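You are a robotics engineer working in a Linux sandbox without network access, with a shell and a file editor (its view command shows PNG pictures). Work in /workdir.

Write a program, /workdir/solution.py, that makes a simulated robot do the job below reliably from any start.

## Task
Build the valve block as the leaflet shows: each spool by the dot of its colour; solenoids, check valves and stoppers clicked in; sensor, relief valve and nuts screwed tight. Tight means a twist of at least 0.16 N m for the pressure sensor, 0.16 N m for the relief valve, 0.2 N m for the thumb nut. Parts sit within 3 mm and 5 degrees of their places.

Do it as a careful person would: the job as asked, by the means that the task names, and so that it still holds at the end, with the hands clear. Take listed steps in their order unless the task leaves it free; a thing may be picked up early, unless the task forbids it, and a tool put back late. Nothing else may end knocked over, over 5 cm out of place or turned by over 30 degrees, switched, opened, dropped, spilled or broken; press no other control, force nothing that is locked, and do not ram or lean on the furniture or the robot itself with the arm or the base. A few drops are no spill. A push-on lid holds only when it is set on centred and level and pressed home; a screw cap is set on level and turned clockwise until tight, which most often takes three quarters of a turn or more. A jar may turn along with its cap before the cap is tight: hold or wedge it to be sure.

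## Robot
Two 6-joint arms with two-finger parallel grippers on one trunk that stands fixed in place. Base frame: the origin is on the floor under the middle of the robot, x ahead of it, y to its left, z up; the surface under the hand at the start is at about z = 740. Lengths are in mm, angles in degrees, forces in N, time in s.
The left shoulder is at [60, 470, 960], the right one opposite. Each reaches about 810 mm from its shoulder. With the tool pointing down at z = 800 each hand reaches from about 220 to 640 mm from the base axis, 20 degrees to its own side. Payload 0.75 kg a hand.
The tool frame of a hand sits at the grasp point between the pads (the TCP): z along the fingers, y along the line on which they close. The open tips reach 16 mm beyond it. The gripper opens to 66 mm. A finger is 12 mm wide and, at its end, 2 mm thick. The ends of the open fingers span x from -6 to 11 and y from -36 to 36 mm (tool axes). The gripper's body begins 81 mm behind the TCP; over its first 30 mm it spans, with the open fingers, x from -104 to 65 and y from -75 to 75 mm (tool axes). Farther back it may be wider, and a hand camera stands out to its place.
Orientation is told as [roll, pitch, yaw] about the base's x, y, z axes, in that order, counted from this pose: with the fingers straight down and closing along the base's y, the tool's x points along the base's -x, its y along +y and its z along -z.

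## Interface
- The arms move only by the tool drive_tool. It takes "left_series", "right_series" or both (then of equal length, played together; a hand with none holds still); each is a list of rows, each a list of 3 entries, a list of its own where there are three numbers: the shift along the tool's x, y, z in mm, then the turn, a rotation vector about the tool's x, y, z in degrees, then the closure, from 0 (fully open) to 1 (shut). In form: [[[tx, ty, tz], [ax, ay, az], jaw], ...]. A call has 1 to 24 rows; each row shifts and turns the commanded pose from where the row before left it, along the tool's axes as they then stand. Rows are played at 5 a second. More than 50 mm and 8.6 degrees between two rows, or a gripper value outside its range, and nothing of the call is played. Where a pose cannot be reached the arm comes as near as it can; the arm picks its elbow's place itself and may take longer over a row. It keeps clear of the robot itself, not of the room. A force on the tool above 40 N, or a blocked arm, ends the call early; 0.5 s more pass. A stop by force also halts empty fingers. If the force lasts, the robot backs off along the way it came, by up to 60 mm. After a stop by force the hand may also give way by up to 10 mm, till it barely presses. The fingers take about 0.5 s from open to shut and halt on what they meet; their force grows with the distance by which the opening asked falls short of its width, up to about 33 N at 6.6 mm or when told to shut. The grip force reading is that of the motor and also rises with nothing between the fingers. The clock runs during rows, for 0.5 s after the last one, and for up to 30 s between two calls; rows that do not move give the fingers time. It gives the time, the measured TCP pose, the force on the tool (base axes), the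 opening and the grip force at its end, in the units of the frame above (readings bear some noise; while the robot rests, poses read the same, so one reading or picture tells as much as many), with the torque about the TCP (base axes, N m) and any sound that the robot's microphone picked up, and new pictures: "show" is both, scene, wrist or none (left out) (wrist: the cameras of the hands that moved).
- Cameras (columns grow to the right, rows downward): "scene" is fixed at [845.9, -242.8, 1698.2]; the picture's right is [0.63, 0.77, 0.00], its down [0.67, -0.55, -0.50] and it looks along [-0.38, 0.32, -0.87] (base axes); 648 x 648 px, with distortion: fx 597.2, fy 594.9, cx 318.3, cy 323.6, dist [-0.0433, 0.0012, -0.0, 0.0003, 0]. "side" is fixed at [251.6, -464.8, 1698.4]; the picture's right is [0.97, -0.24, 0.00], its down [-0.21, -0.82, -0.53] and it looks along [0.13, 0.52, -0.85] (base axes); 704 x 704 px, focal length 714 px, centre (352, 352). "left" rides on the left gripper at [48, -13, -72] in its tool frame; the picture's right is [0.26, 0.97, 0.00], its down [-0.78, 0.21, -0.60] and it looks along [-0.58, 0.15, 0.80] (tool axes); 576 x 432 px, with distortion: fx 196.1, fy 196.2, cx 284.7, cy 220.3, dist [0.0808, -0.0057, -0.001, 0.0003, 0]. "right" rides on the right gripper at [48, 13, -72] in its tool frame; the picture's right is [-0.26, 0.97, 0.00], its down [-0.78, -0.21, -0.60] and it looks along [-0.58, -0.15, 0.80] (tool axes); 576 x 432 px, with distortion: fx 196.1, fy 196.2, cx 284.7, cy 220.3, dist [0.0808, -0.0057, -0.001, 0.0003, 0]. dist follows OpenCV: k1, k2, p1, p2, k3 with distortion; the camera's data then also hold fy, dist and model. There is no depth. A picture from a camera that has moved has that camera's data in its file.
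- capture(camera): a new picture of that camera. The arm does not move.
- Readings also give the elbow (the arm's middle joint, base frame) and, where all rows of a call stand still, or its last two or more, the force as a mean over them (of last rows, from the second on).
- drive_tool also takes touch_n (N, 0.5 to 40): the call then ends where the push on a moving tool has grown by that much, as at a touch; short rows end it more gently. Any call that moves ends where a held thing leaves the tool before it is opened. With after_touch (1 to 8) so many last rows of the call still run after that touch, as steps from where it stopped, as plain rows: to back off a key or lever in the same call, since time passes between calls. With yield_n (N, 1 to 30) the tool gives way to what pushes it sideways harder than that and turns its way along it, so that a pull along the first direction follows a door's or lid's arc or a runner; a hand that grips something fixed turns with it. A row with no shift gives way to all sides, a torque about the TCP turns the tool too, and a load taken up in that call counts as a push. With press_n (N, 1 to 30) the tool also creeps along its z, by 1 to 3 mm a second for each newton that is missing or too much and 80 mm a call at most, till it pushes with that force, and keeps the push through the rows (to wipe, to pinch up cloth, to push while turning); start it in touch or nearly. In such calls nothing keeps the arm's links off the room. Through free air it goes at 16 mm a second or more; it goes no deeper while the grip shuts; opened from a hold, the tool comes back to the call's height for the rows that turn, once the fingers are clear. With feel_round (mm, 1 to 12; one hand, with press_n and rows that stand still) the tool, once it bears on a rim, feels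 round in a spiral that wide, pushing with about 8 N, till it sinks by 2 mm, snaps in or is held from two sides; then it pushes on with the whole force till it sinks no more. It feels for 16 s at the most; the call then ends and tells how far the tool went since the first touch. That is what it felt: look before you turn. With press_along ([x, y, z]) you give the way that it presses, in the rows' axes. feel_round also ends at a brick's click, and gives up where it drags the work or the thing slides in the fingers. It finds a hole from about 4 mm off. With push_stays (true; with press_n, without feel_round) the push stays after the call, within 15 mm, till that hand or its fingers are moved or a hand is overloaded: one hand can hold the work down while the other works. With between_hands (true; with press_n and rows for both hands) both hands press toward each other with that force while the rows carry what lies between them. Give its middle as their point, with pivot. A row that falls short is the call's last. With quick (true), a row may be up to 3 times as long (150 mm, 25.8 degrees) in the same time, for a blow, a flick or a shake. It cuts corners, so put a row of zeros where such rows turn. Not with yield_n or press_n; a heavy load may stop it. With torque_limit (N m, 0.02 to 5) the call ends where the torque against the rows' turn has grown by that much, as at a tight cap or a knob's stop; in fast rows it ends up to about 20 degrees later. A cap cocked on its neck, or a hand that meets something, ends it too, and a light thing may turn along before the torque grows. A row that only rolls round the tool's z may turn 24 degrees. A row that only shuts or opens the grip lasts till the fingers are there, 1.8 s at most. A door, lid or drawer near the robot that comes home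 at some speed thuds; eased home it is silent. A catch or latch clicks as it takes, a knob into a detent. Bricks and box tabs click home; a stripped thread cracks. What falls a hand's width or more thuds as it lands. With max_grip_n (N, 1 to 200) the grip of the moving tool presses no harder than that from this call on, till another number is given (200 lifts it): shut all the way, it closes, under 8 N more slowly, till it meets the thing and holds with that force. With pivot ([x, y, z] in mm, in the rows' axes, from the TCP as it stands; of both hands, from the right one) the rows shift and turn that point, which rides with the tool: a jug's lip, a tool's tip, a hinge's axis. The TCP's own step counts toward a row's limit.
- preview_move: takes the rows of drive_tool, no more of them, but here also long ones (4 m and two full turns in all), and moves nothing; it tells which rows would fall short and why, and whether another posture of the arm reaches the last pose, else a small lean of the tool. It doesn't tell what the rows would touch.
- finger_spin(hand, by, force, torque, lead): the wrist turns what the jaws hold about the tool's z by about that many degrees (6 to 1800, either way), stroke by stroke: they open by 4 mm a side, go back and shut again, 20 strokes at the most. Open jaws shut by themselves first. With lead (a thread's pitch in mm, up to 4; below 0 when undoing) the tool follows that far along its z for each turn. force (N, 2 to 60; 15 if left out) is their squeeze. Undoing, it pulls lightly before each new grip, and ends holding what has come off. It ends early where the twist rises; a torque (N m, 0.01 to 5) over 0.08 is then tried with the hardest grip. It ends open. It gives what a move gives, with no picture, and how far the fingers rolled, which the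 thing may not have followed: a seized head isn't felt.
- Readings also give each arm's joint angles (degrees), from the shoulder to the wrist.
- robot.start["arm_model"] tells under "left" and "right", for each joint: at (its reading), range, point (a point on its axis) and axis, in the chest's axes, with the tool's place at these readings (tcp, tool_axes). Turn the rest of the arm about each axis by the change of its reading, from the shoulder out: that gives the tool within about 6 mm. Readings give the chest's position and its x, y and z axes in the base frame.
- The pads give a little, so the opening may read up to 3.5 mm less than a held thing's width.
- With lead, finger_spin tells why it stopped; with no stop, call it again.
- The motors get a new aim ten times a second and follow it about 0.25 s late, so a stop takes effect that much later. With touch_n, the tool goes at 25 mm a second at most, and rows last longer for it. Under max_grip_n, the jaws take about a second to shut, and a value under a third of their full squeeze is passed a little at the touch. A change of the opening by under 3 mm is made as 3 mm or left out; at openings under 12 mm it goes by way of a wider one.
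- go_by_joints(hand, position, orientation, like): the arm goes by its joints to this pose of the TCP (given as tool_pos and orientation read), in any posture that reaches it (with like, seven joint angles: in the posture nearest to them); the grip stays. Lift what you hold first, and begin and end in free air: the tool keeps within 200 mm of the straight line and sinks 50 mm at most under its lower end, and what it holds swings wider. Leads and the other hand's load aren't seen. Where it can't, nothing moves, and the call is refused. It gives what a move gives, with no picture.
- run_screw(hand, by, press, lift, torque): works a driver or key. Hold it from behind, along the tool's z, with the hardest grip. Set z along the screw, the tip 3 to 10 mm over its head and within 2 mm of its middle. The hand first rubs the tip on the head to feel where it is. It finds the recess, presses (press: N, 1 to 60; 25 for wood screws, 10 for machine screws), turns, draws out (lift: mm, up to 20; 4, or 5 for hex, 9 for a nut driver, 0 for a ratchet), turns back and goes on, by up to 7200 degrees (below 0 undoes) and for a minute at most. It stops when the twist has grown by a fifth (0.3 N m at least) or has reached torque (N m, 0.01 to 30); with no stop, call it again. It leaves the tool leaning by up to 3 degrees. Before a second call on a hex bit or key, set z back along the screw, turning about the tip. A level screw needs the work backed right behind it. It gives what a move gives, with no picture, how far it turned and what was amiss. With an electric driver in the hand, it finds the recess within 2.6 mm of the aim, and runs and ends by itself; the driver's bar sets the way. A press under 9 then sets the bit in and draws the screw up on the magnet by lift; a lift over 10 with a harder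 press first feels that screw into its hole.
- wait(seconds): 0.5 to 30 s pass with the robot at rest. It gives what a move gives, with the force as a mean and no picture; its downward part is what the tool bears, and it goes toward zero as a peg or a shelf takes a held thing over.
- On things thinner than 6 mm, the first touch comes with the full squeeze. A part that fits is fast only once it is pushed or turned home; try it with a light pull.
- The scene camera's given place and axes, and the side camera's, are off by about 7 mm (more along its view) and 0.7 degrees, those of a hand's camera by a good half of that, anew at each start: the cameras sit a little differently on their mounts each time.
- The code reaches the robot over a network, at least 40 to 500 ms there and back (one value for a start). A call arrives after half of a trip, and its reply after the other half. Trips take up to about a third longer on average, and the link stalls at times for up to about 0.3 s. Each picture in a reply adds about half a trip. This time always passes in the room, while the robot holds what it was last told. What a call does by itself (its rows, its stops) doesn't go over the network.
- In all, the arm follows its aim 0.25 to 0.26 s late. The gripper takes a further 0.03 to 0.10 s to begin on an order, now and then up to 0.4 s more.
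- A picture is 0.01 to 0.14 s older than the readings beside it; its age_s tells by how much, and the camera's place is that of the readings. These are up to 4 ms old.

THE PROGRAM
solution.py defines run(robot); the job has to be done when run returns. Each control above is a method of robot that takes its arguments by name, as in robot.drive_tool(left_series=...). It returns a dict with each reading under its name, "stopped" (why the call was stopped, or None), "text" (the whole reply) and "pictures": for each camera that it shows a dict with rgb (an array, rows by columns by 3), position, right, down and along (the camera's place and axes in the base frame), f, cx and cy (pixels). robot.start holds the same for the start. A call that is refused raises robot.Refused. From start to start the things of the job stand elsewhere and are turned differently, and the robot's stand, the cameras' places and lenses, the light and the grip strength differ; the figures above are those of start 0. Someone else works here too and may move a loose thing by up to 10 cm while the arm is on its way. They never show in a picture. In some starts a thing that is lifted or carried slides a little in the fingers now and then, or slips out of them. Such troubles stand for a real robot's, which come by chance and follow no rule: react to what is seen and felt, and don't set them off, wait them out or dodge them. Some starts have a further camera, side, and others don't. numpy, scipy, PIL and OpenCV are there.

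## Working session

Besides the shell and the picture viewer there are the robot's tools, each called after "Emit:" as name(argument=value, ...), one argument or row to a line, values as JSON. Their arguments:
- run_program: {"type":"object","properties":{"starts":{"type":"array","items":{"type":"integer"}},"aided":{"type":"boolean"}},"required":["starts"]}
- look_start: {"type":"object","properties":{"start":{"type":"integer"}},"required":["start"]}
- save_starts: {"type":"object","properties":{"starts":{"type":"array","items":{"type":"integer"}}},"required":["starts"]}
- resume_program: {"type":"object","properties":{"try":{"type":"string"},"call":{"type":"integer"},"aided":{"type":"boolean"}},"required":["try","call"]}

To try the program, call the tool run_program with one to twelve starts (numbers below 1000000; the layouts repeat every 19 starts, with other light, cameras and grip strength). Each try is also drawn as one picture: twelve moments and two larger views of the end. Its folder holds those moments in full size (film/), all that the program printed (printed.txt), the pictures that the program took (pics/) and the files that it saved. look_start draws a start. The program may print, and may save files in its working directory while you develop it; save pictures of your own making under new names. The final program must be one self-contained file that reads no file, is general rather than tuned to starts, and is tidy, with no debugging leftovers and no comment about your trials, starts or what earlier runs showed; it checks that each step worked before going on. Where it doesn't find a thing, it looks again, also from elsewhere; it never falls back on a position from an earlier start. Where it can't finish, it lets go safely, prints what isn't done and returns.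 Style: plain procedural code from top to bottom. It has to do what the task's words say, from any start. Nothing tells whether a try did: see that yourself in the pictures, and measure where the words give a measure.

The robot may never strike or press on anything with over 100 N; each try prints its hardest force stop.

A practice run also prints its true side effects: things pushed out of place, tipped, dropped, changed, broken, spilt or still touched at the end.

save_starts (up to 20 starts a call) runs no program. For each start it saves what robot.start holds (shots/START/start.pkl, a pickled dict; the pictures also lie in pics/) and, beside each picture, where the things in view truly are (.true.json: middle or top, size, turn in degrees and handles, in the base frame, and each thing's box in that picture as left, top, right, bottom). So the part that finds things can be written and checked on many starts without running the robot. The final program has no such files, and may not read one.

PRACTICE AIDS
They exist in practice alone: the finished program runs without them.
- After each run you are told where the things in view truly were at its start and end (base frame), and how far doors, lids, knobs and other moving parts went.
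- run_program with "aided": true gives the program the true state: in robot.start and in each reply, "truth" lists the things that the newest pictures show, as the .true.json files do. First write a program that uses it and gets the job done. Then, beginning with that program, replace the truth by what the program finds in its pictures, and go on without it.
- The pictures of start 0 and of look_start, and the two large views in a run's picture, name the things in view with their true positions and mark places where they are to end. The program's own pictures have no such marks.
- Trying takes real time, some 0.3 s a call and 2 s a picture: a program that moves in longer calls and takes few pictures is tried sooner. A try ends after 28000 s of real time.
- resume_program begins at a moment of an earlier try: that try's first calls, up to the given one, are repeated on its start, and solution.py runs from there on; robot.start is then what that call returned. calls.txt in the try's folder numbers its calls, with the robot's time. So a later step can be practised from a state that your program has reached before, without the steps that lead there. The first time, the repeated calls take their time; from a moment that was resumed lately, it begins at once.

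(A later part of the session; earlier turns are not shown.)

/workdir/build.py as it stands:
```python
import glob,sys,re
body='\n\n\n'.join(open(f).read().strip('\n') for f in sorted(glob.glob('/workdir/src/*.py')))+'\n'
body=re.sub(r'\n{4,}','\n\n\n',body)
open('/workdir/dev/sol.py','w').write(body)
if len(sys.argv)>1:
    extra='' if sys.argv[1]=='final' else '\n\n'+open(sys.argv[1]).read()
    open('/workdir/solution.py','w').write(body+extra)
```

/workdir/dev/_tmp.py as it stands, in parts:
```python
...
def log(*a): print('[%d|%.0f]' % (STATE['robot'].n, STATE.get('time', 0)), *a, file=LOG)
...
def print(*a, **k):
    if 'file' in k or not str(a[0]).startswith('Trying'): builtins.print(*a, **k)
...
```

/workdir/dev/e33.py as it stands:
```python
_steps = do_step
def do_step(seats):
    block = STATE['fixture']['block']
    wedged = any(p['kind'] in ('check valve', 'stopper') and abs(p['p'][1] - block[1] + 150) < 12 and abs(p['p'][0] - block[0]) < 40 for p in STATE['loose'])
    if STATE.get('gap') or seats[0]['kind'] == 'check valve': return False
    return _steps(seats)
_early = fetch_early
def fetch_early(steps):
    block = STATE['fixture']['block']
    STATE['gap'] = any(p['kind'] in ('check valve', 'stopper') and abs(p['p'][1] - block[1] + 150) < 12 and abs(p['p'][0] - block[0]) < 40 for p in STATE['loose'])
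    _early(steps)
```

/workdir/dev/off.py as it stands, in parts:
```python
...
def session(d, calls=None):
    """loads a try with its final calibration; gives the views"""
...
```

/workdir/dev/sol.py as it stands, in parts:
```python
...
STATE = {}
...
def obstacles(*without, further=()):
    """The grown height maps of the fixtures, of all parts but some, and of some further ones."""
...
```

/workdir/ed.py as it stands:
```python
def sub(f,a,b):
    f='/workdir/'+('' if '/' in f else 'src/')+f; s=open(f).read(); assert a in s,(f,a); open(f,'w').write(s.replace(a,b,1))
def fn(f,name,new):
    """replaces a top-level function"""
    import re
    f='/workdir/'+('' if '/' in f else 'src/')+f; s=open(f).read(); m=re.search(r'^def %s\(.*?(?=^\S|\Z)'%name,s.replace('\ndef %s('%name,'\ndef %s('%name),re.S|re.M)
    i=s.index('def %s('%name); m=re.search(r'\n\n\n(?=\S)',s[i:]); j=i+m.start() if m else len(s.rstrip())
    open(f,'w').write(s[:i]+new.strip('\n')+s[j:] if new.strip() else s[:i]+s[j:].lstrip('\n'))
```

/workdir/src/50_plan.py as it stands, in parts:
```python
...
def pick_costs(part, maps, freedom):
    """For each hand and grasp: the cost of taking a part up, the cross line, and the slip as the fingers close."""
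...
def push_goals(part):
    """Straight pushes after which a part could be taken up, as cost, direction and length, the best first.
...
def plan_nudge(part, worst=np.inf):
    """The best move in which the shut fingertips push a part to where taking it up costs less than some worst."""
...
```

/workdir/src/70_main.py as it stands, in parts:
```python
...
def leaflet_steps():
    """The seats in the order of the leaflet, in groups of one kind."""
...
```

```bash
cd /workdir; cat src/60_handling.py
```

```text
# ---------------------------------------------------------------- taking up and putting down

def height_over(hand, p):
    return pose_now(hand)[0][2] - p[2]


def grasp_pose(move):
    """The grasp of a move with the tool pose for it, from where the part is now thought to be."""
    part = move["part"]
    held, axis = loosened(grasp(part["kind"], move["grasp"]), part["axis"], move["slip"])
    return (held,) + tool_for(held, part["p"], axis, move["line"])


def pick_cost(move, wider=0.0):
    (held, p, axes), part = grasp_pose(move), move["part"]
    return tool_cost(move["hand"], p[None], axes[None], HOVER, held["opening"][None] + wider, obstacles(part), floor_under(part["p"]))[0]


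def look_before(move):
    """Goes over the part of a move and measures it and its neighbours. Tells whether the move still holds."""
    hand, part = move["hand"], move["part"]
    (held, p, axes), cost, before = grasp_pose(move), pick_cost(move), dict(part)
    hover = postures(hand, p + way_in(axes) * HOVER, axes)
    set_order(hand)
    eye = camera_pose(hand, hover - ARM[hand]["error"][:6], ARM[hand]["error"])[0]
    views = [view for view in best_views(STATE["looks"], part["p"], 3)
             if np.linalg.norm(view["p"] - part["p"]) < 260 and angle_between(view["p"] - part["p"], eye - part["p"]) > 30][:1]
    views = views or look_from_aside(hand, part, [eye], hover)
    roomy = arm_clearance(hand, obstacles(), hover[None], finger_points(FULL_OPENING))[0] >= 8
    opening = FULL_OPENING if roomy else held["opening"]
    views.append(view_from(hand, hover, obstacles(), opening))
    if len(best_views(views, part["p"], 2)) < 2:
        views += look_from_aside(hand, part, [view["p"] for view in views], hover)
        ARM[hand]["jaw"] = closure(opening)
        travel(hand, hover, obstacles())
    review(views, part)
    STATE["looks"] = views if is_loose(part) else []
    moved, swung = np.linalg.norm(part["p"] - before["p"]), angle_between(part["axis"], before["axis"])
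    if moved < 2 and swung < 110 / half_length(part["kind"]) and pick_cost(move) >= cost + 2.5:
        part.update(p=before["p"], axis=before["axis"])
    return is_loose(part) and moved < 20 and swung < 12 and pick_cost(move) < cost + 2.5


def sink(hand, p, axes, way):
    """Goes the last bit down to a tool pose. Gives the height at which the tool stays over it."""
    above = max(height_over(hand, p), 1.0) / way[2]
    if blocked(hand):
        return height_over(hand, p)
    steer(hand, postures(hand, p + way * np.outer([0.7, 0.4, 0.2, 0.07, 0], above), axes))
    extra = 0.0
    for _ in range(2):
        if 0.8 < height_over(hand, p) < 9 and ARM[hand]["force"][2] < 8:
            extra += min(height_over(hand, p), 2.5)
            steer(hand, postures(hand, (p - UP * extra)[None], axes))
    return height_over(hand, p)


def withdraw(hand, height=HOVER, **options):
    """Lifts the tool clear of what lies between the fingers."""
    p, axes = pose_now(hand)
    path = posture(hand, p + way_in(axes) * np.outer([0.05, 0.12, 0.25, 0.45, 0.7, 1], height), axes)
    path = path[~np.isnan(path).any(1)]
    return steer(hand, path if len(path) else [joints_now(hand) - [0, 5, 0, 0, 0, 0]], **options)


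def still_held(hand):
    held = ARM[hand]["held"]
    if not max(min(held["grip"], held["width"] - 1) - 3.5, 2.5) < ARM[hand]["width"] < held["grip"] + 3.5:
        raise Trouble("the %s slipped in the fingers" % held["kind"])


def lift(hand, height=HOVER):
    """Lifts the held part, and lets go of it if it is stuck."""
    held, (p, axes) = ARM[hand]["held"], pose_now(hand)
    if withdraw(hand, height)["stopped"] and height_over(hand, p) < 10:
        STATE["loose"] = STATE["loose"] + [loose_part(held["kind"], p + axes @ held["p"], axes @ held["axis"])]
        let_go(hand)
        raise Trouble("the %s did not come up" % held["kind"])


def take_up(move):
    """Grips the part of a move and lifts it."""
    hand, part = move["hand"], move["part"]
    (held, p, axes), cost = grasp_pose(move), pick_cost(move)
    opening = held["opening"] + max(wider for wider in (0, 3, 6, 10) if pick_cost(move, wider) <= cost + 0.9)
    ARM[hand]["jaw"], STATE["looks"] = closure(opening), []
    part.update(sure=False, failed=part.get("failed", 0) + blame(hand, held))
    STATE["tried at"].append(part["p"])
    home_in(hand, p + way_in(axes) * 17, axes, GRIP_POINT, 1.8, way_in(axes))
    short = sink(hand, p, axes, way_in(axes))
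    if short > np.clip(13 - held["depth"], 3.5, 5.5):
        withdraw(hand)
        raise Trouble("the fingers did not get down beside the " + part["kind"])
    if short > 1.5 and ARM[hand]["force"][2] > 5:
        relax(hand)
    p, axes = pose_now(hand)
    set_opening(hand, 0, 3)
    p = p + UP * height_over(hand, p)
    thickest = max(held["width"], 2 * stack(part["kind"])[2].max() - 1.5)
    if not max(held["width"] - 7, 3) < ARM[hand]["width"] < thickest + 3:
        set_opening(hand, max(opening, ARM[hand]["width"] + 7), 2)
        withdraw(hand)
        raise Trouble("the fingers missed the " + part["kind"])
    if not any(move["slip"]) and not held["axis"][1]:
        held.update(p=axes.T @ (part["p"] - p) * [1, 0, 1], axis=unit(axes.T @ part["axis"] * [1, 0, 1]))
    ARM[hand]["held"] = {**held, "p": held["p"] * [1, 0, 1], "grip": ARM[hand]["width"], "origin": part, "line": move["line"]}
    STATE["loose"] = but(STATE["loose"], part)
    lift(hand)
    still_held(hand)


def let_go(hand, **options):
    """Opens the fingers as far as there is room for them and takes them away."""
    width = max(ARM[hand]["held"]["width"], ARM[hand]["width"])
    relax(hand)
    set_opening(hand, width + 7.5, 2)
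    if ARM[hand]["width"] < width + 5.5:
        set_opening(hand, max(ARM[hand]["width"] - 1, width + 1), 2)
    ARM[hand]["held"] = None
    return withdraw(hand, **options)


def lower(hand, p, axes, goal, push=0.0, step=3.0):
    """Leads the tool straight down to a height over p, with a push that grows on the way. Gives the height reached."""
    height = max(height_over(hand, p), goal)
    count = max(int((height - goal) / step) + 1, 3 if push else 1)
    share = np.arange(1, count + 1) / count
    steer(hand, postures(hand, p + np.outer(height + share * (goal - height), UP), axes), push=push * share)
    return height_over(hand, p)


def put_down(hand, end, line):
    """Sets the held part down on the bench. If it has swung up in the fingers, the tool goes on till it touches."""
    p, axes = tool_for(ARM[hand]["held"], end["p"], end["axis"], line)
    travel(hand, postures(hand, p + UP * HOVER, axes), obstacles(), 1)
    steer(hand, postures(hand, p + np.outer([30, 18, 11, 7], UP), axes))
    if ARM[hand]["width"] < 2.5:
        raise Trouble("the %s fell out of the fingers" % end["kind"])
    room = (p + finger_points(ARM[hand]["width"]) @ axes.T)[..., 2].min() - floor_under(end["p"])
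    for depth in [3, 5.5] + list(np.arange(10, room - 1, 4)):
        if lower(hand, p, axes, -depth) > 1.5 - depth:
            break
    STATE["loose"] = STATE["loose"] + [loose_part(end["kind"], end["p"], end["axis"])]
    let_go(hand)


def clear_hands():
    """Sets down what a hand still holds, or notes where it has lost it. Failing that, a part goes back to where it lay."""
    for hand, arm in ARM.items():
        held, (p, axes) = arm["held"], pose_now(hand)
        if held is None:
            continue
        part = {"kind": held["kind"], "p": p + axes @ held["p"], "axis": axes @ held["axis"]}
        if arm["width"] < 2.5:
            arm["held"], STATE["last seen"][held["kind"]] = None, part["p"]
            withdraw(hand)
            continue
        held["tries"] = held.get("tries", int(np.linalg.norm(part["p"] - held["origin"]["p"]) < HOVER + 15)) + 1
        move = plan_move(part, seats_of(held["kind"]), 1, False, hand) if held["tries"] % 2 else {"cost": np.inf}
        put_down(hand, *((move["end"], move["end line"]) if np.isfinite(move["cost"]) else (held["origin"], held["line"])))


def shove(move, path, axes):
    """Comes down at the beginning of a straight path of the tool and follows it, with the pushed part of a move ahead."""
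    hand, pushed = move["hand"], move["pushed"]
    home_in(hand, path[0] + UP * 14, axes, GRIP_POINT, 1.8)
    if sink(hand, path[0], axes, UP) < 4:
        steer(hand, postures(hand, np.linspace(*path, int(np.linalg.norm(path[1] - path[0]) / 4) + 2), axes))
        pushed["p"] = pushed["p"] + move["shift"] + (pose_now(hand)[0] - path[1]) * [1, 1, 0]
    pushed.update(sure=False, failed=0, pushed=True)
    relax(hand)
    withdraw(hand)


def push_aside(move):
    """Takes up the part of a move and pushes another one along the bench with it."""
    hand = move["hand"]
    take_up(move)
    path, axes = tool_for(ARM[hand]["held"], move["path"], move["end axis"], move["end line"])
    travel(hand, postures(hand, path[0] + UP * HOVER, axes), obstacles())
    still_held(hand)
    shove(move, path, axes)


def nudge(move):
    """Pushes a part along the bench with the shut fingertips."""
    hand = move["hand"]
    take_turn(hand)
    ARM[hand]["jaw"], STATE["looks"] = 1.0, []
    STATE["tried at"].append(move["pushed"]["p"])
    travel(hand, postures(hand, move["path"][0] + UP * HOVER, move["axes"]), obstacles())
    shove(move, move["path"], move["axes"])


# ---------------------------------------------------------------- fitting

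def feel_for_hole(hand, p, axes):
    """Lets the arm feel round for a hole. Gives the place p, shifted to where it found one."""
    relax(hand)
    if not play(hand, [], 3, press_n=10, feel_round=4, press_along=(axes.T @ -UP).tolist())["stopped"]:
        set_order(hand)
    return np.append(pose_now(hand)[0][:2], p[2])


def gets_past(hand, p, axes, depth):
    """Lowers the held part, with a light push if need be. Tells whether it gets down to a height over p, or clicks."""
    began = STATE["time"]
    return any(lower(hand, p, axes, depth - 1, push) < depth + 2 or STATE["click"] > began for push in (0, 5))


def find_hole(hand, kind, p, axes):
    """Comes down on a hole, and then on places round it, till the held part enters. Gives that place, or None."""
    held, (meets, release, _) = ARM[hand]["held"], FITS[kind]
    tip = held["p"] - held["axis"] * half_length(kind) * (kind != "strap")
    for k in [0] + list(range(14)):
        place = p + about(2, 137.5 * k)[0] * 1.15 * np.sqrt(k)
        home_in(hand, place + UP * (meets + 5), axes, tip, 0.9)
        if height_over(hand, p) > max(meets, 0) + 12 or ARM[hand]["width"] < 2.5:
            break
        if gets_past(hand, place, axes, max(meets - 5, release)) or kind == "nut" and held_by_hole(hand):
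            return place
    return None


def push_till_click(hand, kind, p, axes, began):
    """Pushes the held part home. Tells whether it clicked, or else stands so deep in its hole that it may be let go."""
    release = FITS[kind][1]
    for push in (8, 16, 21, 25):
        if STATE["click"] <= began and ARM[hand]["width"] > 2.5:
            if lower(hand, p, axes, max(release - 2, height_over(hand, p) - (14 if push < 10 else 4)), push, 4) > -3.5:
                break
    return STATE["click"] > began or height_over(hand, p) < 0.6 * release


def lead_in(hand, kind, p, axes):
    """Leads the held part from over its hole down to where it is let go. Tells whether it got far enough."""
    release, began = FITS[kind][1], STATE["time"]
    p = find_hole(hand, kind, p, axes)
    if p is None:
        return False
    if kind in INNER_EDGES and STATE["click"] <= began:
        depth = max(INNER_EDGES[kind] - 5, release)
        if not gets_past(hand, p, axes, depth):
            p = feel_for_hole(hand, p, axes)
            if height_over(hand, p) > depth + 2.5 and STATE["click"] <= began:
                return False
    if kind in CLICKING:
        return push_till_click(hand, kind, p, axes, began)
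    for push in (0, 4, 8):
        if height_over(hand, p) > release + 1.5:
            lower(hand, p, axes, max(release - 0.5, height_over(hand, p) - 14), push, 5)
    if height_over(hand, p) > release + 4:
        p = feel_for_hole(hand, p, axes)
    if height_over(hand, p) < release - 3:
        lower(hand, p, axes, release)
    return height_over(hand, p) < release + 4


def held_by_hole(hand, rise=0.0):
    """Tries the held part gently to both sides, raised by some mm. Tells whether its hole stops it, and leaves it in the middle."""
    relax(hand)
    p, axes = pose_now(hand)
    side, ends = unit(axes[:, 1] * [1, 1, 0]), []
    for shifts in ([2, 4, 6], [0, -3, -6]):
        steer(hand, postures(hand, p + UP * rise + np.outer(shifts, side), axes))
        ends.append((pose_now(hand)[0] - p) @ side)
    steer(hand, postures(hand, p[None] + side * np.mean(ends), axes))
    return ends[0] - ends[1] < 4.5


def check_seated(hand, part, view):
    """Makes sure that a part is seen in its seat, in the view at hand or else in one more from aside."""
    for _ in range(2):
        rating = rated(part, [free_pixels(view, STATE["loose"])])
        if rating["share"] > -0.2 and rating["seen"] > 0.04:
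            return
        view = (look_from_aside(hand, part, [view["p"]], joints_now(hand)) + [view])[0]
    if rated(part, [free_pixels(view, STATE["loose"])])["share"] < -0.2:
        take_back(part)


def put_in(hand, seat, line):
    """Brings the held part over its seat and leads it in."""
    held, kind, hover = ARM[hand]["held"], seat["kind"], max(FITS[seat["kind"]][0], 0) + 26
    p, axes = tool_for(held, raised_to(seat, 0), seat["axis"], line)
    travel(hand, postures(hand, p + UP * hover, axes), obstacles(), 1)
    still_held(hand)
    began = STATE["time"]
    entered = lead_in(hand, kind, p, axes) and ARM[hand]["width"] > 2.5
    # During a long search a part may give in the fingers and then stand beside its hole, held there by friction alone.
    rise = 4.0 * (STATE["time"] - began > 25 and kind != "nut")
    if not (entered and (STATE["click"] > began or held_by_hole(hand, rise))):
        STATE["failed"][kind] = STATE["failed"].get(kind, 0) + blame(hand, held)
        relax(hand)
        lift(hand, max(hover - height_over(hand, p), 15))
        raise Trouble("the %s did not go in" % kind)
    part = set_in(seat, STATE["click"] > began)
    STATE["fitted"].append(part)
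    view = hand_view(hand, let_go(hand, rest=1, show="wrist"))
    if kind not in CLICKING:
        check_seated(hand, part, view)


def take_back(part):
    """Counts a part as loose again and finds out where it is."""
    loose = loose_part(part["kind"], part["p"], part["axis"])
    STATE["fitted"], STATE["loose"] = but(STATE["fitted"], part), STATE["loose"] + [loose]
    inspect(loose)
    raise Trouble("the %s is not in its seat" % part["kind"])


def press_home(part):
    """Pushes a part down with the shut fingertips till it clicks."""
    kind, began, axes = part["kind"], STATE["time"], leaning_axes()
    p, maps = part["p"] + UP * half_length(kind) - axes @ FINGERTIP, obstacles(part)
    costs = np.array([tool_cost(hand, p, axes, HOVER, 0 * p[:, 0], maps, TABLE_Z) for hand in SIDE])
    side, k = np.unravel_index((costs + STATE["random"].random(costs.shape) * part["attempts"]).argmin(), costs.shape)
    hand, p, axes = list(SIDE)[side], p[k], axes[k]
    part["attempts"] += 1
    take_turn(hand)
    ARM[hand]["jaw"] = 1.0
    travel(hand, postures(hand, p + UP * HOVER, axes), obstacles())
    home_in(hand, p + UP * (4 - FITS[kind][2]), axes, FINGERTIP, 1.2)
    for push in (5, 16, 24, 30, 36):
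        if STATE["click"] <= began and height_over(hand, p) > -4:
            lower(hand, p, axes, max(-1, height_over(hand, p) - (24 if push < 10 else 5)), push, 4)
    gone = height_over(hand, p) <= -4
    relax(hand)
    withdraw(hand)
    part["done"] = STATE["click"] > began
    if not part["done"] and (gone or part["attempts"] > 1):
        take_back(part)


def turning_grasp(part):
    """The hand, grasp and cross lines, in clockwise order, for the longest easy stroke round an upright part."""
    kind, maps, best = part["kind"], obstacles(part), (np.inf,)
    table, lines = grasps(kind), ring(48)[::-1]
    for index in np.nonzero(table["usual"] & (table["axis"][:, 2] < -0.75) & (table["cost"] == 0))[0]:
        held = grasp(kind, index)
        held["p"] = held["p"] - [3.5, 0, 0]
        p, axes = tool_for(held, part["seat"]["p"] - UP * 1.2, UP, lines)
        for hand in SIDE:
            costs = tool_cost(hand, p, axes, 33, np.full(len(p), held["width"] + 7.5), maps, STATE["fixture"]["block"][2])
            q = posture(hand, p, axes)
            for count in (37, 31, 25, 22, 19, 16, 13, 10, 7):
                runs = (np.arange(len(p))[:, None] + np.arange(count)) % len(p)
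                smooth = np.nan_to_num(np.abs(np.diff(q[runs], axis=1)), nan=99).max((1, 2)) < 25
                total = np.where(smooth, costs[runs].max(1) + 75 / count + abs(held["axis"][0]) * 12, np.inf)
                total += STATE["random"].random(len(total)) * 5 * part["attempts"]
                if total.min() < best[0]:
                    best = (total.min(), hand, held, lines[runs[total.argmin()]])
    if not np.isfinite(best[0]):
        raise Trouble("no hand can turn the " + kind)
    return best[1:]


def screw_tight(part):
    """Turns a part clockwise, stroke by stroke, till it has run down its thread and the twist stops two fresh strokes at once."""
    kind, (hand, held, lines) = part["kind"], turning_grasp(part)
    (whole, takes), stroke, opening, stops = THREADS[kind], 7.5 * (len(lines) - 1), held["width"] + 7.5, 0
    p, axes = tool_for(held, part["p"], UP, lines[0])
    part["attempts"] += 1
    take_turn(hand)
    ARM[hand]["jaw"] = closure(opening)
    travel(hand, postures(hand, p + UP * HOVER, axes), obstacles())
    home_in(hand, p + UP * 20, axes, GRIP_POINT, 1.0)
    sink(hand, p, axes, UP)
    for _ in range(int(1.7 * whole / stroke) + 5):
        part["p"] = raised_to(part["seat"], np.interp(part["turned"] + stroke / 2, [0, whole], [takes, FITS[kind][2]]))
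        path = postures(hand, *tool_for(held, part["p"] - UP * 1.2, UP, lines))
        quick = bool(part["turned"] + stroke + 90 < whole and not stops)
        ARM[hand]["jaw"] = 1.0
        reply = steer(hand, path[3::3] if quick else path[1:], pause=1, quick=quick, torque_limit=TIGHTENING_TORQUE)
        gripped, reached = ARM[hand]["width"] > held["width"] - 6, np.abs(path - joints_now(hand)).max(1).argmin()
        part["turned"] += 7.5 * reached * gripped
        stops = stops + 1 if "torque" in str(reply["stopped"]) and reached < 8 else 0
        ARM[hand]["jaw"] = closure(opening)
        if stops == 2 or not gripped:
            break
        steer(hand, path[:reached + 1:3][::-1], pause=1, quick=True)
    set_opening(hand, opening, 2)
    view = hand_view(hand, withdraw(hand, rest=1, show="wrist"))
    if not gripped:
        take_back(part)
    if stops < 2 or part["turned"] < 0.94 * whole and part["attempts"] < 4:
        check_seated(hand, part, view)
        raise Trouble("the %s does not get tight" % kind)
    part.update(p=part["seat"]["p"], done=True)
    print("The %s is tight after %.0f degrees." % (kind, part["turned"]))
```

```bash
cd /workdir; cat src/70_main.py; cat e33.py; cat mk.py; cat dev/devbase.py
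```

```text
# ---------------------------------------------------------------- the job

def leaflet_steps():
    """The seats in the order of the leaflet, in groups of one kind."""
    steps = [[seat(kind, BORE_X, y) for y in BORE_Y if STATE["dots"][y] == kind] for kind in ("red spool", "blue spool")]
    steps += [[seat("solenoid", BORE_X, y) for y in BORE_Y], [seat("strap", BORE_X, 0)], [seat("nut", BORE_X, y) for y in STUD_Y]]
    steps += [[seat(kind, PORT_X, y) for y in ys] for kind, ys in (
        ("strainer", [90]), ("sensor", [90]), ("relief valve", [-90]), ("check valve", [54, -54]), ("stopper", [18, -18]))]
    return [seats for seats in steps if seats]


def tries_at(part):
    """How often a hand has tried to take or push something from where a part lies."""
    return sum(np.linalg.norm(place - part["p"]) < 10 for place in STATE["tried at"])


def carry_out(move):
    """Does a move. Where a cramped part has withstood a try, every other try is to push it into the open."""
    if look_before(move):
        if tries_at(move["part"]) % 2 and pick_cost(move) >= 8:
            push = plan_nudge(move["part"], pick_cost(move))
            if np.isfinite(push["cost"]):
                return nudge(push)
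        take_up(move)
        (put_in if move["to seat"] else put_down)(move["hand"], move["end"], move["end line"])


def catch_up():
    """Empties the hands and finds out where the parts are that were pushed or lost."""
    clear_hands()
    for part in STATE["loose"]:
        if part.pop("pushed", False) and is_loose(part):
            inspect(part)
    for kind in COUNTS:
        if lacking(kind) and (kind in STATE["last seen"] or not STATE["searches"]):
            search(kind)


def off_block(part):
    """How far a part lies beside the block; below zero on top of it."""
    block = STATE["fixture"]["block"]
    return (np.abs((part["p"] - block[:3]) @ about(2, block[3]))[:2] - FIXTURES["block"]["half"]).max()


def make_room(part):
    """For a part that can't be taken up: moves a neighbour out of the way, or else the part itself."""
    if not part["sure"]:
        return inspect(part)
    cost = pick_costs(part, obstacles(part), 3)[0].min()
    for other in sorted(but(STATE["loose"], part), key=lambda other: np.linalg.norm(other["p"] - part["p"]))[:4]:
        if pick_costs(part, obstacles(part, other), 3)[0].min() < cost - 1:
            move = plan_move(other, seats_of(other["kind"]), 3, False)
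            if np.isfinite(move["cost"]):
                return carry_out(move)
    move, push = plan_push(part), plan_nudge(part)
    if push["cost"] + 5 * tries_at(part) < move["cost"]:
        return nudge(push)
    if not np.isfinite(move["cost"]):
        part["sure"] = False
        raise Trouble("the %s can't be got at" % part["kind"])
    if look_before(move):
        push_aside(move)


def set_aside(part):
    """Does the next thing that brings a part to a free place on the mat."""
    part["set aside"] = part.get("set aside", 0) + 1
    move = plan_move(part, seats_of(part["kind"]), 3, False)
    if np.isfinite(move["cost"]):
        carry_out(move)
    else:
        make_room(part)


def shut_in(part, steps):
    """Whether the parts that are fitted before a part would make it hard to take up."""
    upto = [seats[0]["kind"] for seats in steps].index(part["kind"])
    if part["p"][0] < STATE["fixture"]["block"][0] + 30 and off_block(part) > 70 or "spool" in part["kind"]:
        return False
    later = obstacles(part, further=[seat for seats in steps[:upto + 1] for seat in seats])
    if pick_costs(part, later, 1)[0].min() < 8:
        return False
    now, cost = pick_costs(part, obstacles(part), 3)[0].min(), pick_costs(part, later, 3)[0].min()
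    return cost >= max(8, now + 2 * (tries_at(part) == 0))


def fetch_early(steps):
    """Brings the parts that the growing assembly would shut in to a free place."""
    passed = []
    for _ in range(80):
        try:
            catch_up()
            parts = but(STATE["loose"], *passed)
            if not parts:
                return
            part = min(parts, key=lambda part: part.get("set aside", 0) // 3)
            if part.get("set aside", 0) < 14 and shut_in(part, steps):
                set_aside(part)
            else:
                passed.append(part)
        except Trouble as trouble:
            print("Trying again:", trouble)


def advance(seats):
    """Does the next thing that brings a part nearer to one of some empty seats. What lies on the block goes first."""
    kind = seats[0]["kind"]
    strays = [part for part in STATE["loose"] if off_block(part) < 0 and part.get("set aside", 0) < 6]
    parts = of_kind(STATE["loose"], kind)
    if strays:
        return set_aside(strays[0])
    if not parts:
        return search(kind)
    move = best_move(parts, seats)
    if np.isfinite(move["cost"]):
        carry_out(move)
    else:
        make_room(min(parts, key=lambda part: part["sure"]))


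def do_step(seats):
    """Fills some seats, with a limited number of attempts. Tells whether that worked."""
    for _ in range(16 + 8 * len(seats)):
        try:
            catch_up()
            begun = [part for part in STATE["fitted"] if not part["done"]]
            if begun:
                (screw_tight if begun[0]["kind"] in THREADS else press_home)(begun[0])
            elif empty(seats):
                advance(empty(seats))
            else:
                return True
        except Trouble as trouble:
            print("Trying again:", trouble)
    return False


def finish():
    """Sets down what is still held and takes the hands away."""
    for _ in range(4):
        try:
            clear_hands()
            for hand in SIDE:
                park(hand)
            return
        except Trouble as trouble:
            print("Trying again:", trouble)


def run(robot):
    begin(robot)
    try:
        survey()
    except Trouble as trouble:
        print("Nothing is fitted:", trouble)
        return
    steps = leaflet_steps()
    STATE["seats"] = sum(steps, [])
    fetch_early(steps)
    for seats in steps:
        if not do_step(seats):
            break
    finish()
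    left = but(STATE["seats"], *[part["seat"] for part in STATE["fitted"] if part["done"]])
    print("Not done: " + ", ".join(seat["kind"] for seat in left) if left else "The valve block is built.")
import sys,subprocess
open('/workdir/dev/_tmp.py','w').write(''.join(open('/workdir/dev/'+f).read()+'\n' for f in ['devbase.py','trace.py',sys.argv[1]]))
subprocess.run(['python3','build.py','dev/_tmp.py'])
import sys, time, pickle, traceback
sys.path.insert(0, '/workdir/dev')
from rec import Rec
np.set_printoptions(precision=2, suppress=True, linewidth=170)
LOG = open('log.txt', 'w', buffering=1)
def log(*a): print('[%d|%.0f]' % (STATE['robot'].n, STATE.get('time', 0)), *a, file=LOG)
def watchdog(wall=4500):
    import threading, os, faulthandler
    def watch():
        t0, n, cpu = time.time(), -1, 0
        while True:
            time.sleep(2)
            m = getattr(STATE.get('robot'), 'n', 0)
            if m != n: n, cpu = m, time.process_time()
            if time.process_time() - cpu > 100 or time.time() - t0 > wall:
                print('WATCHDOG', file=LOG); faulthandler.dump_traceback(LOG); os._exit(1)
    threading.Thread(target=watch, daemon=True).start()
run_src = globals().get('run')
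def run(robot):
    watchdog()
    try:
        if 'experiment' in globals(): begin(Rec(robot)); experiment()
        else: real_run(Rec(robot))
    except Exception: traceback.print_exc(); traceback.print_exc(file=LOG)
    print('cpu %.0f' % time.process_time(), file=LOG)
def restore(d, n):
    """state of an earlier try at a call"""
    from rec import load
    robot = STATE['robot']; A, S = pickle.load(open('/workdir/runs/%s/cal.pkl' % d, 'rb')); STATE.update(S); ARM.update(A)
    notes = [e['note'] for e in load('/workdir/runs/' + d) if e['n'] <= n and 'loose' in e['note']][-1]
    STATE['seats'] = sum(leaflet_steps(), []); STATE['looks'] = []; STATE['loose'] = notes['loose']; STATE['fitted'] = []
    for f in notes['fitted']:
        STATE['fitted'].append({**f, 'seat': min(seats_of(f['kind']), key=lambda s: np.linalg.norm(s['p'] - f['p'])), 'turned': 0.0, 'attempts': 0})
    take_readings(robot.start)
    for h, a in ARM.items(): a.update(held=None, jaw=closure(a['width']), trim=np.zeros(6), order=a['read'].copy(), aim=joints_now(h), way=np.zeros(6))cat: e33.py: No such file or directory
```

```bash
cd /workdir; grep -n "def begin" -A32 src/*.py; cat dev/e33.py; cat dev/off.py; ls runs | tail -20; cat src/20_motion.py
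```

```text
src/30_fixtures.py:238:def begin(robot):
src/30_fixtures.py-239-    start = robot.start
src/30_fixtures.py-240-    STATE.clear()
src/30_fixtures.py-241-    STATE.update({"robot": robot, "fixture": {}, "sightings": [], "gain": {}, "lens": {}, "loose": [], "fitted": [], "click": -1.0,
src/30_fixtures.py-242-                  "counts": dict(COUNTS), "last seen": {}, "looks": [], "failed": {}, "searches": 0,
src/30_fixtures.py-243-                  "random": np.random.default_rng(0),
src/30_fixtures.py-244-                  "camera error": {camera: np.zeros(6) for camera in start["pictures"] if camera not in SIDE},
src/30_fixtures.py-245-                  "shoulder": {hand: np.array([0.0, 0.0, start["chest position"][2]]) + start["arm_model"][hand]["point"][1]
src/30_fixtures.py-246-                               for hand in SIDE}})
src/30_fixtures.py-247-    for hand in SIDE:
src/30_fixtures.py-248-        ARM[hand] = {"error": np.zeros(12), "jaw": 0.0, "held": None, "calibrated": False, "friction": FRICTION.copy(),
src/30_fixtures.py-249-                     "trim": np.zeros(6), "barred": []}
src/30_fixtures.py-250-    take_readings(start)
src/30_fixtures.py-251-    for arm in ARM.values():
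src/30_fixtures.py-252-        arm.update(order=arm["read"].copy(), aim=arm["read"].copy(), way=np.zeros(6))
src/30_fixtures.py-253-
src/30_fixtures.py-254-
_steps = do_step
def do_step(seats):
    block = STATE['fixture']['block']
    wedged = any(p['kind'] in ('check valve', 'stopper') and abs(p['p'][1] - block[1] + 150) < 12 and abs(p['p'][0] - block[0]) < 40 for p in STATE['loose'])
    if STATE.get('gap') or seats[0]['kind'] == 'check valve': return False
    return _steps(seats)
_early = fetch_early
def fetch_early(steps):
    block = STATE['fixture']['block']
    STATE['gap'] = any(p['kind'] in ('check valve', 'stopper') and abs(p['p'][1] - block[1] + 150) < 12 and abs(p['p'][0] - block[0]) < 40 for p in STATE['loose'])
    _early(steps)
import os; os.environ['OPENBLAS_NUM_THREADS']='1'
import sys,pickle,time,json,glob; sys.path.insert(0,'/workdir/dev')
from sol import *; import sol
from rec import load, rgb
np.set_printoptions(precision=2,suppress=True,linewidth=170)
class Fake:
    def __init__(s,st): s.start=st
def shot(s):
    d=pickle.load(open(f'/workdir/shots/{s}/start.pkl','rb')); begin(Fake(d)); return d
def truth(s):
    seen={}
    for f in glob.glob(f'/workdir/shots/{s}/pics/*.true.json'):
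        for t in json.load(open(f))['things']: seen[(t['name'],tuple(t['centre']))]=t
    return list(seen.values())
def pic(p): return dict(p,rgb=rgb(p))
def save(a,n='a'): cv2.imwrite(f'/workdir/v/{n}.png',np.ascontiguousarray(a[:,:,::-1]))
def tile(ims,cols):
    h=max(i.shape[0] for i in ims); w=max(i.shape[1] for i in ims); W=np.zeros((h*((len(ims)+cols-1)//cols),w*cols,3),np.uint8)
    for k,i in enumerate(ims): W[k//cols*h:k//cols*h+i.shape[0],k%cols*w:k%cols*w+i.shape[1]]=i
    return W
def session(d, calls=None):
    """loads a try with its final calibration; gives the views"""
    L=load(d); A,S=pickle.load(open(d+'/cal.pkl','rb')); STATE.clear(); ARM.update(A); STATE.update(S)
    for k in [k for k in STATE if isinstance(k,tuple)]: del STATE[k]
    for a in ARM.values(): a['calibrated']=True; a['barred']=[]
    V=[]
    for e in L:
        take_readings(e['rep'])
        if calls is not None and e['n'] not in calls: continue
        for c,p in e['rep']['pictures'].items():
            v=make_view(pic(p),c); v['n']=e['n']; v['note']=e['note']; v['truth']=e['rep'].get('truth'); V.append(v)
    return V,L
NAMES={'shift solenoid':'solenoid','oil strainer':'strainer','port stopper':'stopper','thumb nut':'nut','pressure sensor':'sensor','retaining strap':'strap'}
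def truth_parts(L):
    seen={}
    for e in L:
        for t in e['rep'].get('truth') or []: seen[(t['name'],tuple(t['centre']))]=t
    return list(seen.values())
def to_mine(T):
    """truth entries in the calibrated frame"""
    B=STATE['fixture']['block']; B0=np.array([round((B[0]-45)/50)*50+45,round(B[1]/50)*50,797.])
    return [dict(t,kind=NAMES.get(t['name'],t['name']),p=on_fixture('block',np.array(t['centre'])-B0)) for t in T]
def crop(v,tg,k=3,half=40,up=UP):
    d=unit(tg-v['p']); r=unit(np.cross(d,up+[1e-3,0,0])); u=np.cross(r,d)
    g=np.arange(-half,half,1/k); X=tg+g[None,:,None]*r-g[:,None,None]*u
    return cv2.remap(v['rgb'],project(v,X).astype(np.float32),None,cv2.INTER_CUBIC),X
def overlay(v,part,k=4,half=40,up=UP):
    im,X=crop(v,part['p'],k,half,up); t,c=cast(part,v['p'],unit(X-v['p'])); t=np.minimum(t,1e4)
    e=(c!=np.roll(c,1,0))|(c!=np.roll(c,1,1))|(np.abs(t-np.roll(t,1,0))>3)|(np.abs(t-np.roll(t,1,1))>3)
    o=im.copy(); o[e]=(255,255,255); return im,o
038_start122
038_start123
038_start124
039_start125
039_start126
039_start127
039_start128
039_start129
039_start130
039_start131
039_start132
039_start133
039_start134
039_start135
039_start136
040_start131
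040_start135
040_start243
040_start245
040_start264
# ---------------------------------------------------------------- moving

LIFTS = np.array([0, 1.5, 3, 4.5, 6, 8, 10, 13, 16, 20, 25, 30, 36])


class Trouble(Exception):
    """A step did not go as planned."""


def take_readings(reply):
    for hand, arm in ARM.items():
        if hand + "_joint angles" not in reply:
            continue
        read = np.delete(np.array(reply[hand + "_joint angles"], float), 2)
        roll, pitch, yaw = reply[hand + "_orientation"]
        axes = about(2, yaw) @ about(1, pitch) @ about(0, roll) @ TOOL_DOWN
        solved = posture(hand, np.array(reply[hand + "_tool_pos"], float), axes)
        arm["read"] = (read + solved) / 2 if np.abs(solved - read).max() < 0.4 else read
        arm["width"] = float(reply[hand + "_width"])
        arm["force"] = np.array(reply[hand + "_wrist_force"], float)
        arm["torque"] = np.array(reply[hand + "_wrist_torque"], float)
    STATE["time"] = reply.get("time", STATE.get("time", 0.0))
    if any(word in str(reply.get("heard")) for word in ("snap", "click")):
        STATE["click"] = STATE["time"]
    return reply


def call(control, **arguments):
    try:
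        return take_readings(getattr(STATE["robot"], control)(**arguments))
    except STATE["robot"].Refused as refusal:
        raise Trouble("the robot refused a call: %s" % refusal)


def joints_now(hand):
    return ARM[hand]["read"] + ARM[hand]["error"][:6]


def pose_now(hand):
    return tool_pose(hand, joints_now(hand))


def closure(opening):
    return float(np.clip(1 - opening / FULL_OPENING, 0, 1))


def still_rows(hand, count):
    return [[[0.0, 0.0, 0.0], [0.0, 0.0, 0.0], ARM[hand]["jaw"]]] * count


def rows_through(hand, orders, pace):
    """Rows that lead the commanded pose through joint orders. They are rounded as the robot rounds them."""
    rows, last = [], ARM[hand]["order"]
    p, axes = tool_pose(hand, last)
    for order in orders:
        share = np.linspace(0, 1, 25)
        places, frames_on_way = tool_pose(hand, last + share[:, None] * (order - last))
        steps = np.maximum(np.linalg.norm(np.diff(places, axis=0), axis=1) / 46,
                           np.linalg.norm(turn_vector(back(frames_on_way[:-1]) @ frames_on_way[1:]), axis=1) / 7.9) / pace
        gone = np.append(0, np.cumsum(steps + 1e-9))
        share = np.interp(np.linspace(0, gone[-1], int(gone[-1]) + 2)[1:], gone, share)
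        for place, frame in zip(*tool_pose(hand, last + share[:, None] * (order - last))):
            shift, twist = (axes.T @ (place - p)).round(1), turn_vector(axes.T @ frame).round(2)
            rows.append([shift.tolist(), twist.tolist(), ARM[hand]["jaw"]])
            p, axes = p + axes @ shift, axes @ turn(twist)
        last = order
    exact = posture(hand, p, axes)
    ARM[hand]["order"] = exact if np.abs(exact - last).max() < 0.5 else last.copy()
    return rows


def off_course(hand):
    """Whether the robot may have changed its commanded pose by itself, as it does at its force limit."""
    arm, force = ARM[hand], np.linalg.norm(ARM[hand]["force"])
    ordered, read = tool_pose(hand, np.array([arm["order"] + sag(hand, joints_now(hand)), arm["read"]]))[0]
    return force > 37 or np.linalg.norm(ordered - read) > 25 + 2.5 * force


def play(hand, orders, rest=0, show="none", pause=0, **options):
    """Drives through joint orders, with some rows at rest before and after them. Ends at the first stop."""
    rows = still_rows(hand, pause) + rows_through(hand, orders, 3 if options.get("quick") else 1) + still_rows(hand, rest)
    for first in range(0, len(rows), 24):
        last = first + 24 >= len(rows)
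        reply = call("drive_tool", **{hand + "_series": rows[first:first + 24]}, show=show if last else "none", **options)
        if reply["stopped"] or "short by" in reply["text"] or last and off_course(hand):
            set_order(hand)
            return {**reply, "stopped": reply["stopped"] or "off course"}
    return reply


def set_order(hand):
    """Orders the arm outright to where it is, so that the commanded pose is known again."""
    order = ARM[hand]["read"] - sag(hand, joints_now(hand))
    for order in (order, np.clip(order, JOINT_LOW + 1, JOINT_HIGH - 1), ARM[hand]["read"]):
        p, axes = tool_pose(hand, order)
        p, angles = p.round(1), Rotation.from_matrix(axes @ TOOL_DOWN).as_euler("xyz", degrees=True).round(1)
        exact = posture(hand, p, Rotation.from_euler("xyz", angles, degrees=True).as_matrix() @ TOOL_DOWN)
        try:
            call("go_by_joints", hand=hand, position=p.tolist(), orientation=angles.tolist(), like=np.insert(order, 2, 0).tolist())
        except Trouble:
            continue
        ARM[hand]["order"] = exact if np.abs(exact - order).max() < 1 else order
        break
    ARM[hand].update(aim=joints_now(hand), way=np.zeros(6))


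def set_opening(hand, opening, rows=2, **options):
    ARM[hand]["jaw"] = closure(opening)
    return play(hand, [], rows, **options)


def levers(hand, q):
    """Metres by which the elbow, the wrist and the hand's end (over the wrist) sink for a turn of each joint by one radian."""
    elbow, wrist, p, _ = (a[..., 2] for a in arm_points(hand, q + np.vstack([np.zeros(6), np.eye(6) * 0.01])))
    heights = np.stack([elbow, wrist, p - wrist], 1)
    return (heights[0] - heights[1:]) / np.radians(0.01) / 1000


def sag(hand, q, push=0.0):
    """How far the joints stand from their orders under the arm's weight, while the fingertips push down with so many newtons."""
    lever = levers(hand, q)
    return (SAG * lever).sum(1) - COMPLIANCE * push * (lever @ [0, 1, 1.045])


def steer(hand, path, rest=0, push=0.0, **options):
    """Follows postures. Each joint's order makes up for its sag and runs ahead by what friction holds it back."""
    arm, orders = ARM[hand], []
    arm["way"] = arm["way"] * (np.abs(np.array(path) - arm["aim"]).max(0) > 0.06)
    for q, force in zip(path, np.broadcast_to(push, len(path))):
        moves = ((q - arm["aim"]) * arm["way"] > 0) | (np.abs(q - arm["aim"]) > 0.06)
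        arm["way"] = np.where(moves, np.sign(q - arm["aim"]), arm["way"])
        arm["aim"] = np.where(moves, q, arm["aim"])
        friction = arm["friction"] + SAG_FRICTION * np.abs(sag(hand, q))
        orders.append(arm["aim"] - arm["error"][:6] - sag(hand, q, force) + arm["way"] * friction - arm["trim"])
    return play(hand, orders, rest, **options)


def relax(hand, **options):
    """Takes the strain off the arm where it stands."""
    ARM[hand].update(aim=joints_now(hand), way=np.zeros(6), trim=np.zeros(6))
    return steer(hand, [joints_now(hand)], **options)


def postures(hand, p, axes):
    path = posture(hand, p, axes)
    if np.isnan(path).any():
        raise Trouble("the way leads out of reach")
    return path


def blocked(hand):
    """Whether something holds the tool up over the place that it aims at."""
    return ARM[hand]["force"][2] > 8 and pose_now(hand)[0][2] - tool_pose(hand, ARM[hand]["aim"])[0][2] > 4


def home_in(hand, p, axes, point, tolerance, above=UP):
    """Comes down to a tool pose with every joint under way, up to three times, till a point of the tool hits its place."""
    arm, heights = ARM[hand], np.array([16.0, 8.5, 3.5, 1.0, 0.0])
    path = postures(hand, p + above * heights[:, None], axes)
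    way = np.where(path[-1] - path[-3] < -1e-3, -1.0, 1.0)
    path -= way * np.maximum([0.7, 0.7, 0.7, 1.2, 1.2, 1.2] - (path[-1] - path[0]) * way, 0) * heights[:, None] / heights[0]
    for attempt, gain in enumerate((0.9, 0.6, 0.0)):
        steer(hand, path[[2, 0, 0, 1, 2, 3, 4] if attempt else [0, 0, 1, 2, 3, 4]])
        now, off = pose_now(hand), np.clip(joints_now(hand) - arm["aim"], -0.8, 0.8)
        if blocked(hand):
            break
        if attempt == 0:
            arm["friction"] = np.clip(arm["friction"] - 0.1 * off * way, FRICTION - 0.15, FRICTION + 0.2)
        if np.linalg.norm((now[0] + now[1] @ point - p - axes @ point) * [1, 1, 0.3]) < tolerance * (1 + 0.3 * attempt):
            break
        arm["trim"] = arm["trim"] + gain * off


def held_points(hand):
    held = ARM[hand]["held"]
    return np.zeros((0, 3)) if held is None else hull_points(held)[::4]


def route(hand, goal, maps):
    """The corners of a way to a posture. The shoulder lifts the arm as far as it takes to pass over everything in the maps."""
    start = joints_now(hand)
    opening = max(ARM[hand]["width"], FULL_OPENING * (1 - ARM[hand]["jaw"]))
    extra = np.vstack([finger_points(opening)[:, ::3].reshape(-1, 3), held_points(hand)])
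    line = np.linspace(start, goal, int(np.abs(goal - start).max() / 2.5) + 5)[:, None]
    q = np.maximum(line - np.outer(LIFTS, [0, 1, 0, 0, 0, 0]), np.minimum(line, JOINT_LOW + 3))
    places = tool_pose(hand, q)[0]
    from_ends = np.minimum(*(np.linalg.norm(places - end, axis=2) for end in places[[0, -1], 0]))
    drooping = q + np.minimum(from_ends / 35, 1.8)[..., None] * [0, 1, 0, 0, 0, 0]
    room = arm_clearance(hand, maps, drooping.reshape(-1, 6), extra).reshape(len(q), -1)
    levels = np.where(room < 0, -99, np.minimum(room - np.minimum(0.5 * from_ends, MARGINS[-1]), 0)).argmax(1)
    levels, corners = ndimage.maximum_filter1d(levels, 3), [0]
    for k in range(len(q) - 1):
        if k == corners[-1]:
            slopes = (LIFTS[levels[k + 1:]] - LIFTS[levels[k]]) / np.arange(1, len(q) - k)
            corners.append(len(q) - 1 - slopes[::-1].argmax())
    return [q[k, levels[k]] for k in corners if levels[k]] + [goal]


def travel(hand, goal, maps, rest=0, show="none"):
    """Goes to a posture through free air."""
    ARM[hand]["trim"] = np.zeros(6)
    reply = steer(hand, route(hand, goal, maps), rest, show=show)
    if reply["stopped"] == "off course":
        reply = steer(hand, route(hand, goal, maps), rest, show=show)
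    if reply["stopped"]:
        ARM[hand]["barred"] += [goal] * (ARM[hand]["held"] is None)
        withdraw(hand, 30)
        raise Trouble("the arm was stopped on its way: " + str(reply["stopped"]))
    return reply
```

```bash
cd /workdir; python3 - <<'E'
from ed import *
sub('30_fixtures.py','''"failed": {}, "searches": 0,
''','''"failed": {}, "searches": 0, "tried at": [],
''')
E
python3 build.py; cat > /tmp/t1.py <<'E'
import sys; sys.path.insert(0,'/workdir/dev')
from off import *
for d in ['040_start131','040_start245','040_start264','040_start243']:
    V,L=session('/workdir/runs/'+d, [])
    STATE['tried at']=[]
    notes=[e for e in L if 'loose' in e['note']]
    STATE['loose']=notes[0]['note']['loose']; STATE['fitted']=[]
    STATE['seats']=sum(leaflet_steps(),[])
    b=STATE['fixture']['block']
    for p in STATE['loose']:
        if p['kind'] in('check valve','stopper') and abs(p['p'][1]-b[1]+150)<14 and abs(p['p'][0]-b[0])<45:
            t=time.process_time()
            c=pick_costs(p,obstacles(p),3)[0].min()
            g=push_goals(p)
            t1=time.process_time()
            n=plan_nudge(p)
            print(d,notes[0]['n'],p['kind'],p['p']-b[:3],p['axis'],'pick',c,'goals',[(round(a,1),w.round(2).tolist(),l) for a,w,l in g[:3]],round(t1-t,1),round(time.process_time()-t1,1))
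            print({k:v for k,v in n.items() if k!='pushed'})
E
python3 /tmp/t1.py
```

```text
(no output)
```

```bash
cd /workdir; cat > /tmp/t1.py <<'E'
import sys; sys.path.insert(0,'/workdir/dev')
from off import *
for d in ['040_start131','040_start245','040_start264','040_start243']:
    V,L=session('/workdir/runs/'+d, [])
    STATE['tried at']=[]
    notes=[e for e in L if e['note'].get('loose')]
    print(d,[(e['n'],len(e['note']['loose'])) for e in notes][:40:3])
    e=[e for e in notes if len(e['note']['loose'])>=14][0]
    STATE['loose']=e['note']['loose']; STATE['fitted']=[]
    STATE['seats']=sum(leaflet_steps(),[])
    b=STATE['fixture']['block']
    for p in STATE['loose']:
        if p['kind'] in('check valve','stopper') and abs(p['p'][1]-b[1]+150)<14 and abs(p['p'][0]-b[0])<45:
            t=time.process_time()
            c=pick_costs(p,obstacles(p),3)[0].min()
            g=push_goals(p)
            t1=time.process_time()
            n=plan_nudge(p)
            print(d,e['n'],p['kind'],p['p']-b[:3],p['axis'],'pick',c,'goals',[(round(a,1),w.round(2).tolist(),l) for a,w,l in g[:3]],round(t1-t,1),round(time.process_time()-t1,1))
            print({k:v for k,v in n.items() if k!='pushed'})
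E
python3 /tmp/t1.py
```

```text
040_start131 [(36, 18), (52, 18)]
040_start131 36 check valve [   9.57 -148.57  -50.31] [ 0.98 -0.08  0.17] pick 13.808938026428223 goals [(np.float64(8.0), [-1.0, -0.01, 0.0], np.float64(106.0)), (np.float64(8.1), [-1.0, -0.01, 0.0], np.float64(118.0)), (np.float64(8.6), [1.0, 0.01, 0.0], np.float64(118.0))] 1.7 1.6
{'cost': np.float64(12.827334059228601), 'hand': 'right', 'shift': array([-118.  ,   -0.65,    0.  ]), 'path': array([[ 490.6 , -247.62,  763.27],
       [ 362.6 , -248.33,  763.27]]), 'axes': array([[-1.  ,  0.  ,  0.09],
       [ 0.  ,  1.  ,  0.  ],
       [-0.09,  0.  , -1.  ]])}
040_start245 [(37, 18), (45, 17)]
040_start245 37 check valve [   9.33 -150.23  -48.3 ] [ 1.   -0.02  0.  ] pick 10.251412391662598 goals [(np.float64(8.0), [-1.0, -0.0, 0.0], np.float64(94.0)), (np.float64(8.0), [-1.0, -0.0, 0.0], np.float64(106.0)), (np.float64(8.1), [-1.0, -0.0, 0.0], np.float64(118.0))] 1.9 1.7
{'cost': np.float64(13.032270654245384), 'hand': 'right', 'shift': array([-106.  ,   -0.29,    0.  ]), 'path': array([[ 484.  , -245.96,  762.61],
       [ 368.  , -246.28,  762.61]]), 'axes': array([[ 0.7 , -0.71,  0.06],
       [-0.7 , -0.71, -0.06],
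       [ 0.09,  0.  , -1.  ]])}
040_start264 [(36, 18), (52, 18), (62, 17)]
040_start264 36 check valve [   9.41 -150.16  -48.35] [1.   0.08 0.  ] pick 12.720378875732422 goals [(np.float64(7.8), [-1.0, -0.0, 0.0], np.float64(94.0)), (np.float64(7.9), [-1.0, -0.0, 0.0], np.float64(106.0)), (np.float64(8.1), [-1.0, -0.0, 0.0], np.float64(118.0))] 1.8 1.7
{'cost': np.float64(13.056383151767776), 'hand': 'right', 'shift': array([-106.  ,   -0.47,    0.  ]), 'path': array([[ 490.33, -246.91,  763.27],
       [ 374.33, -247.42,  763.27]]), 'axes': array([[-1.  ,  0.  ,  0.09],
       [ 0.  ,  1.  ,  0.  ],
       [-0.09,  0.  , -1.  ]])}
040_start243 []Traceback (most recent call last):
  File "/tmp/t1.py", line 8, in <module>
    e=[e for e in notes if len(e['note']['loose'])>=14][0]
      ~~~~~~~~~~~~~~~~~~~~~~~~~~~~~~~~~~~~~~~~~~~~~~~~~^^^
IndexError: list index out of range
```

```bash
cd /workdir; cat > dev/e34.py <<'E'
def do_step(seats):
    return False
_tries = tries_at
def tries_at(part):
    block = STATE['fixture']['block']
    gap = part['kind'] in ('check valve', 'stopper') and abs(part['p'][1] - block[1] + 150) < 12 and abs(part['p'][0] - block[0]) < 40
    return _tries(part) + gap
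_nudge = nudge
def nudge(move):
    log('nudge', {k: v for k, v in move.items() if k != 'pushed'}, move['pushed']['p'])
    _nudge(move)
    log('nudged', move['pushed']['p'])
E
python3 mk.py e34.py
```

```text
(no output)
```

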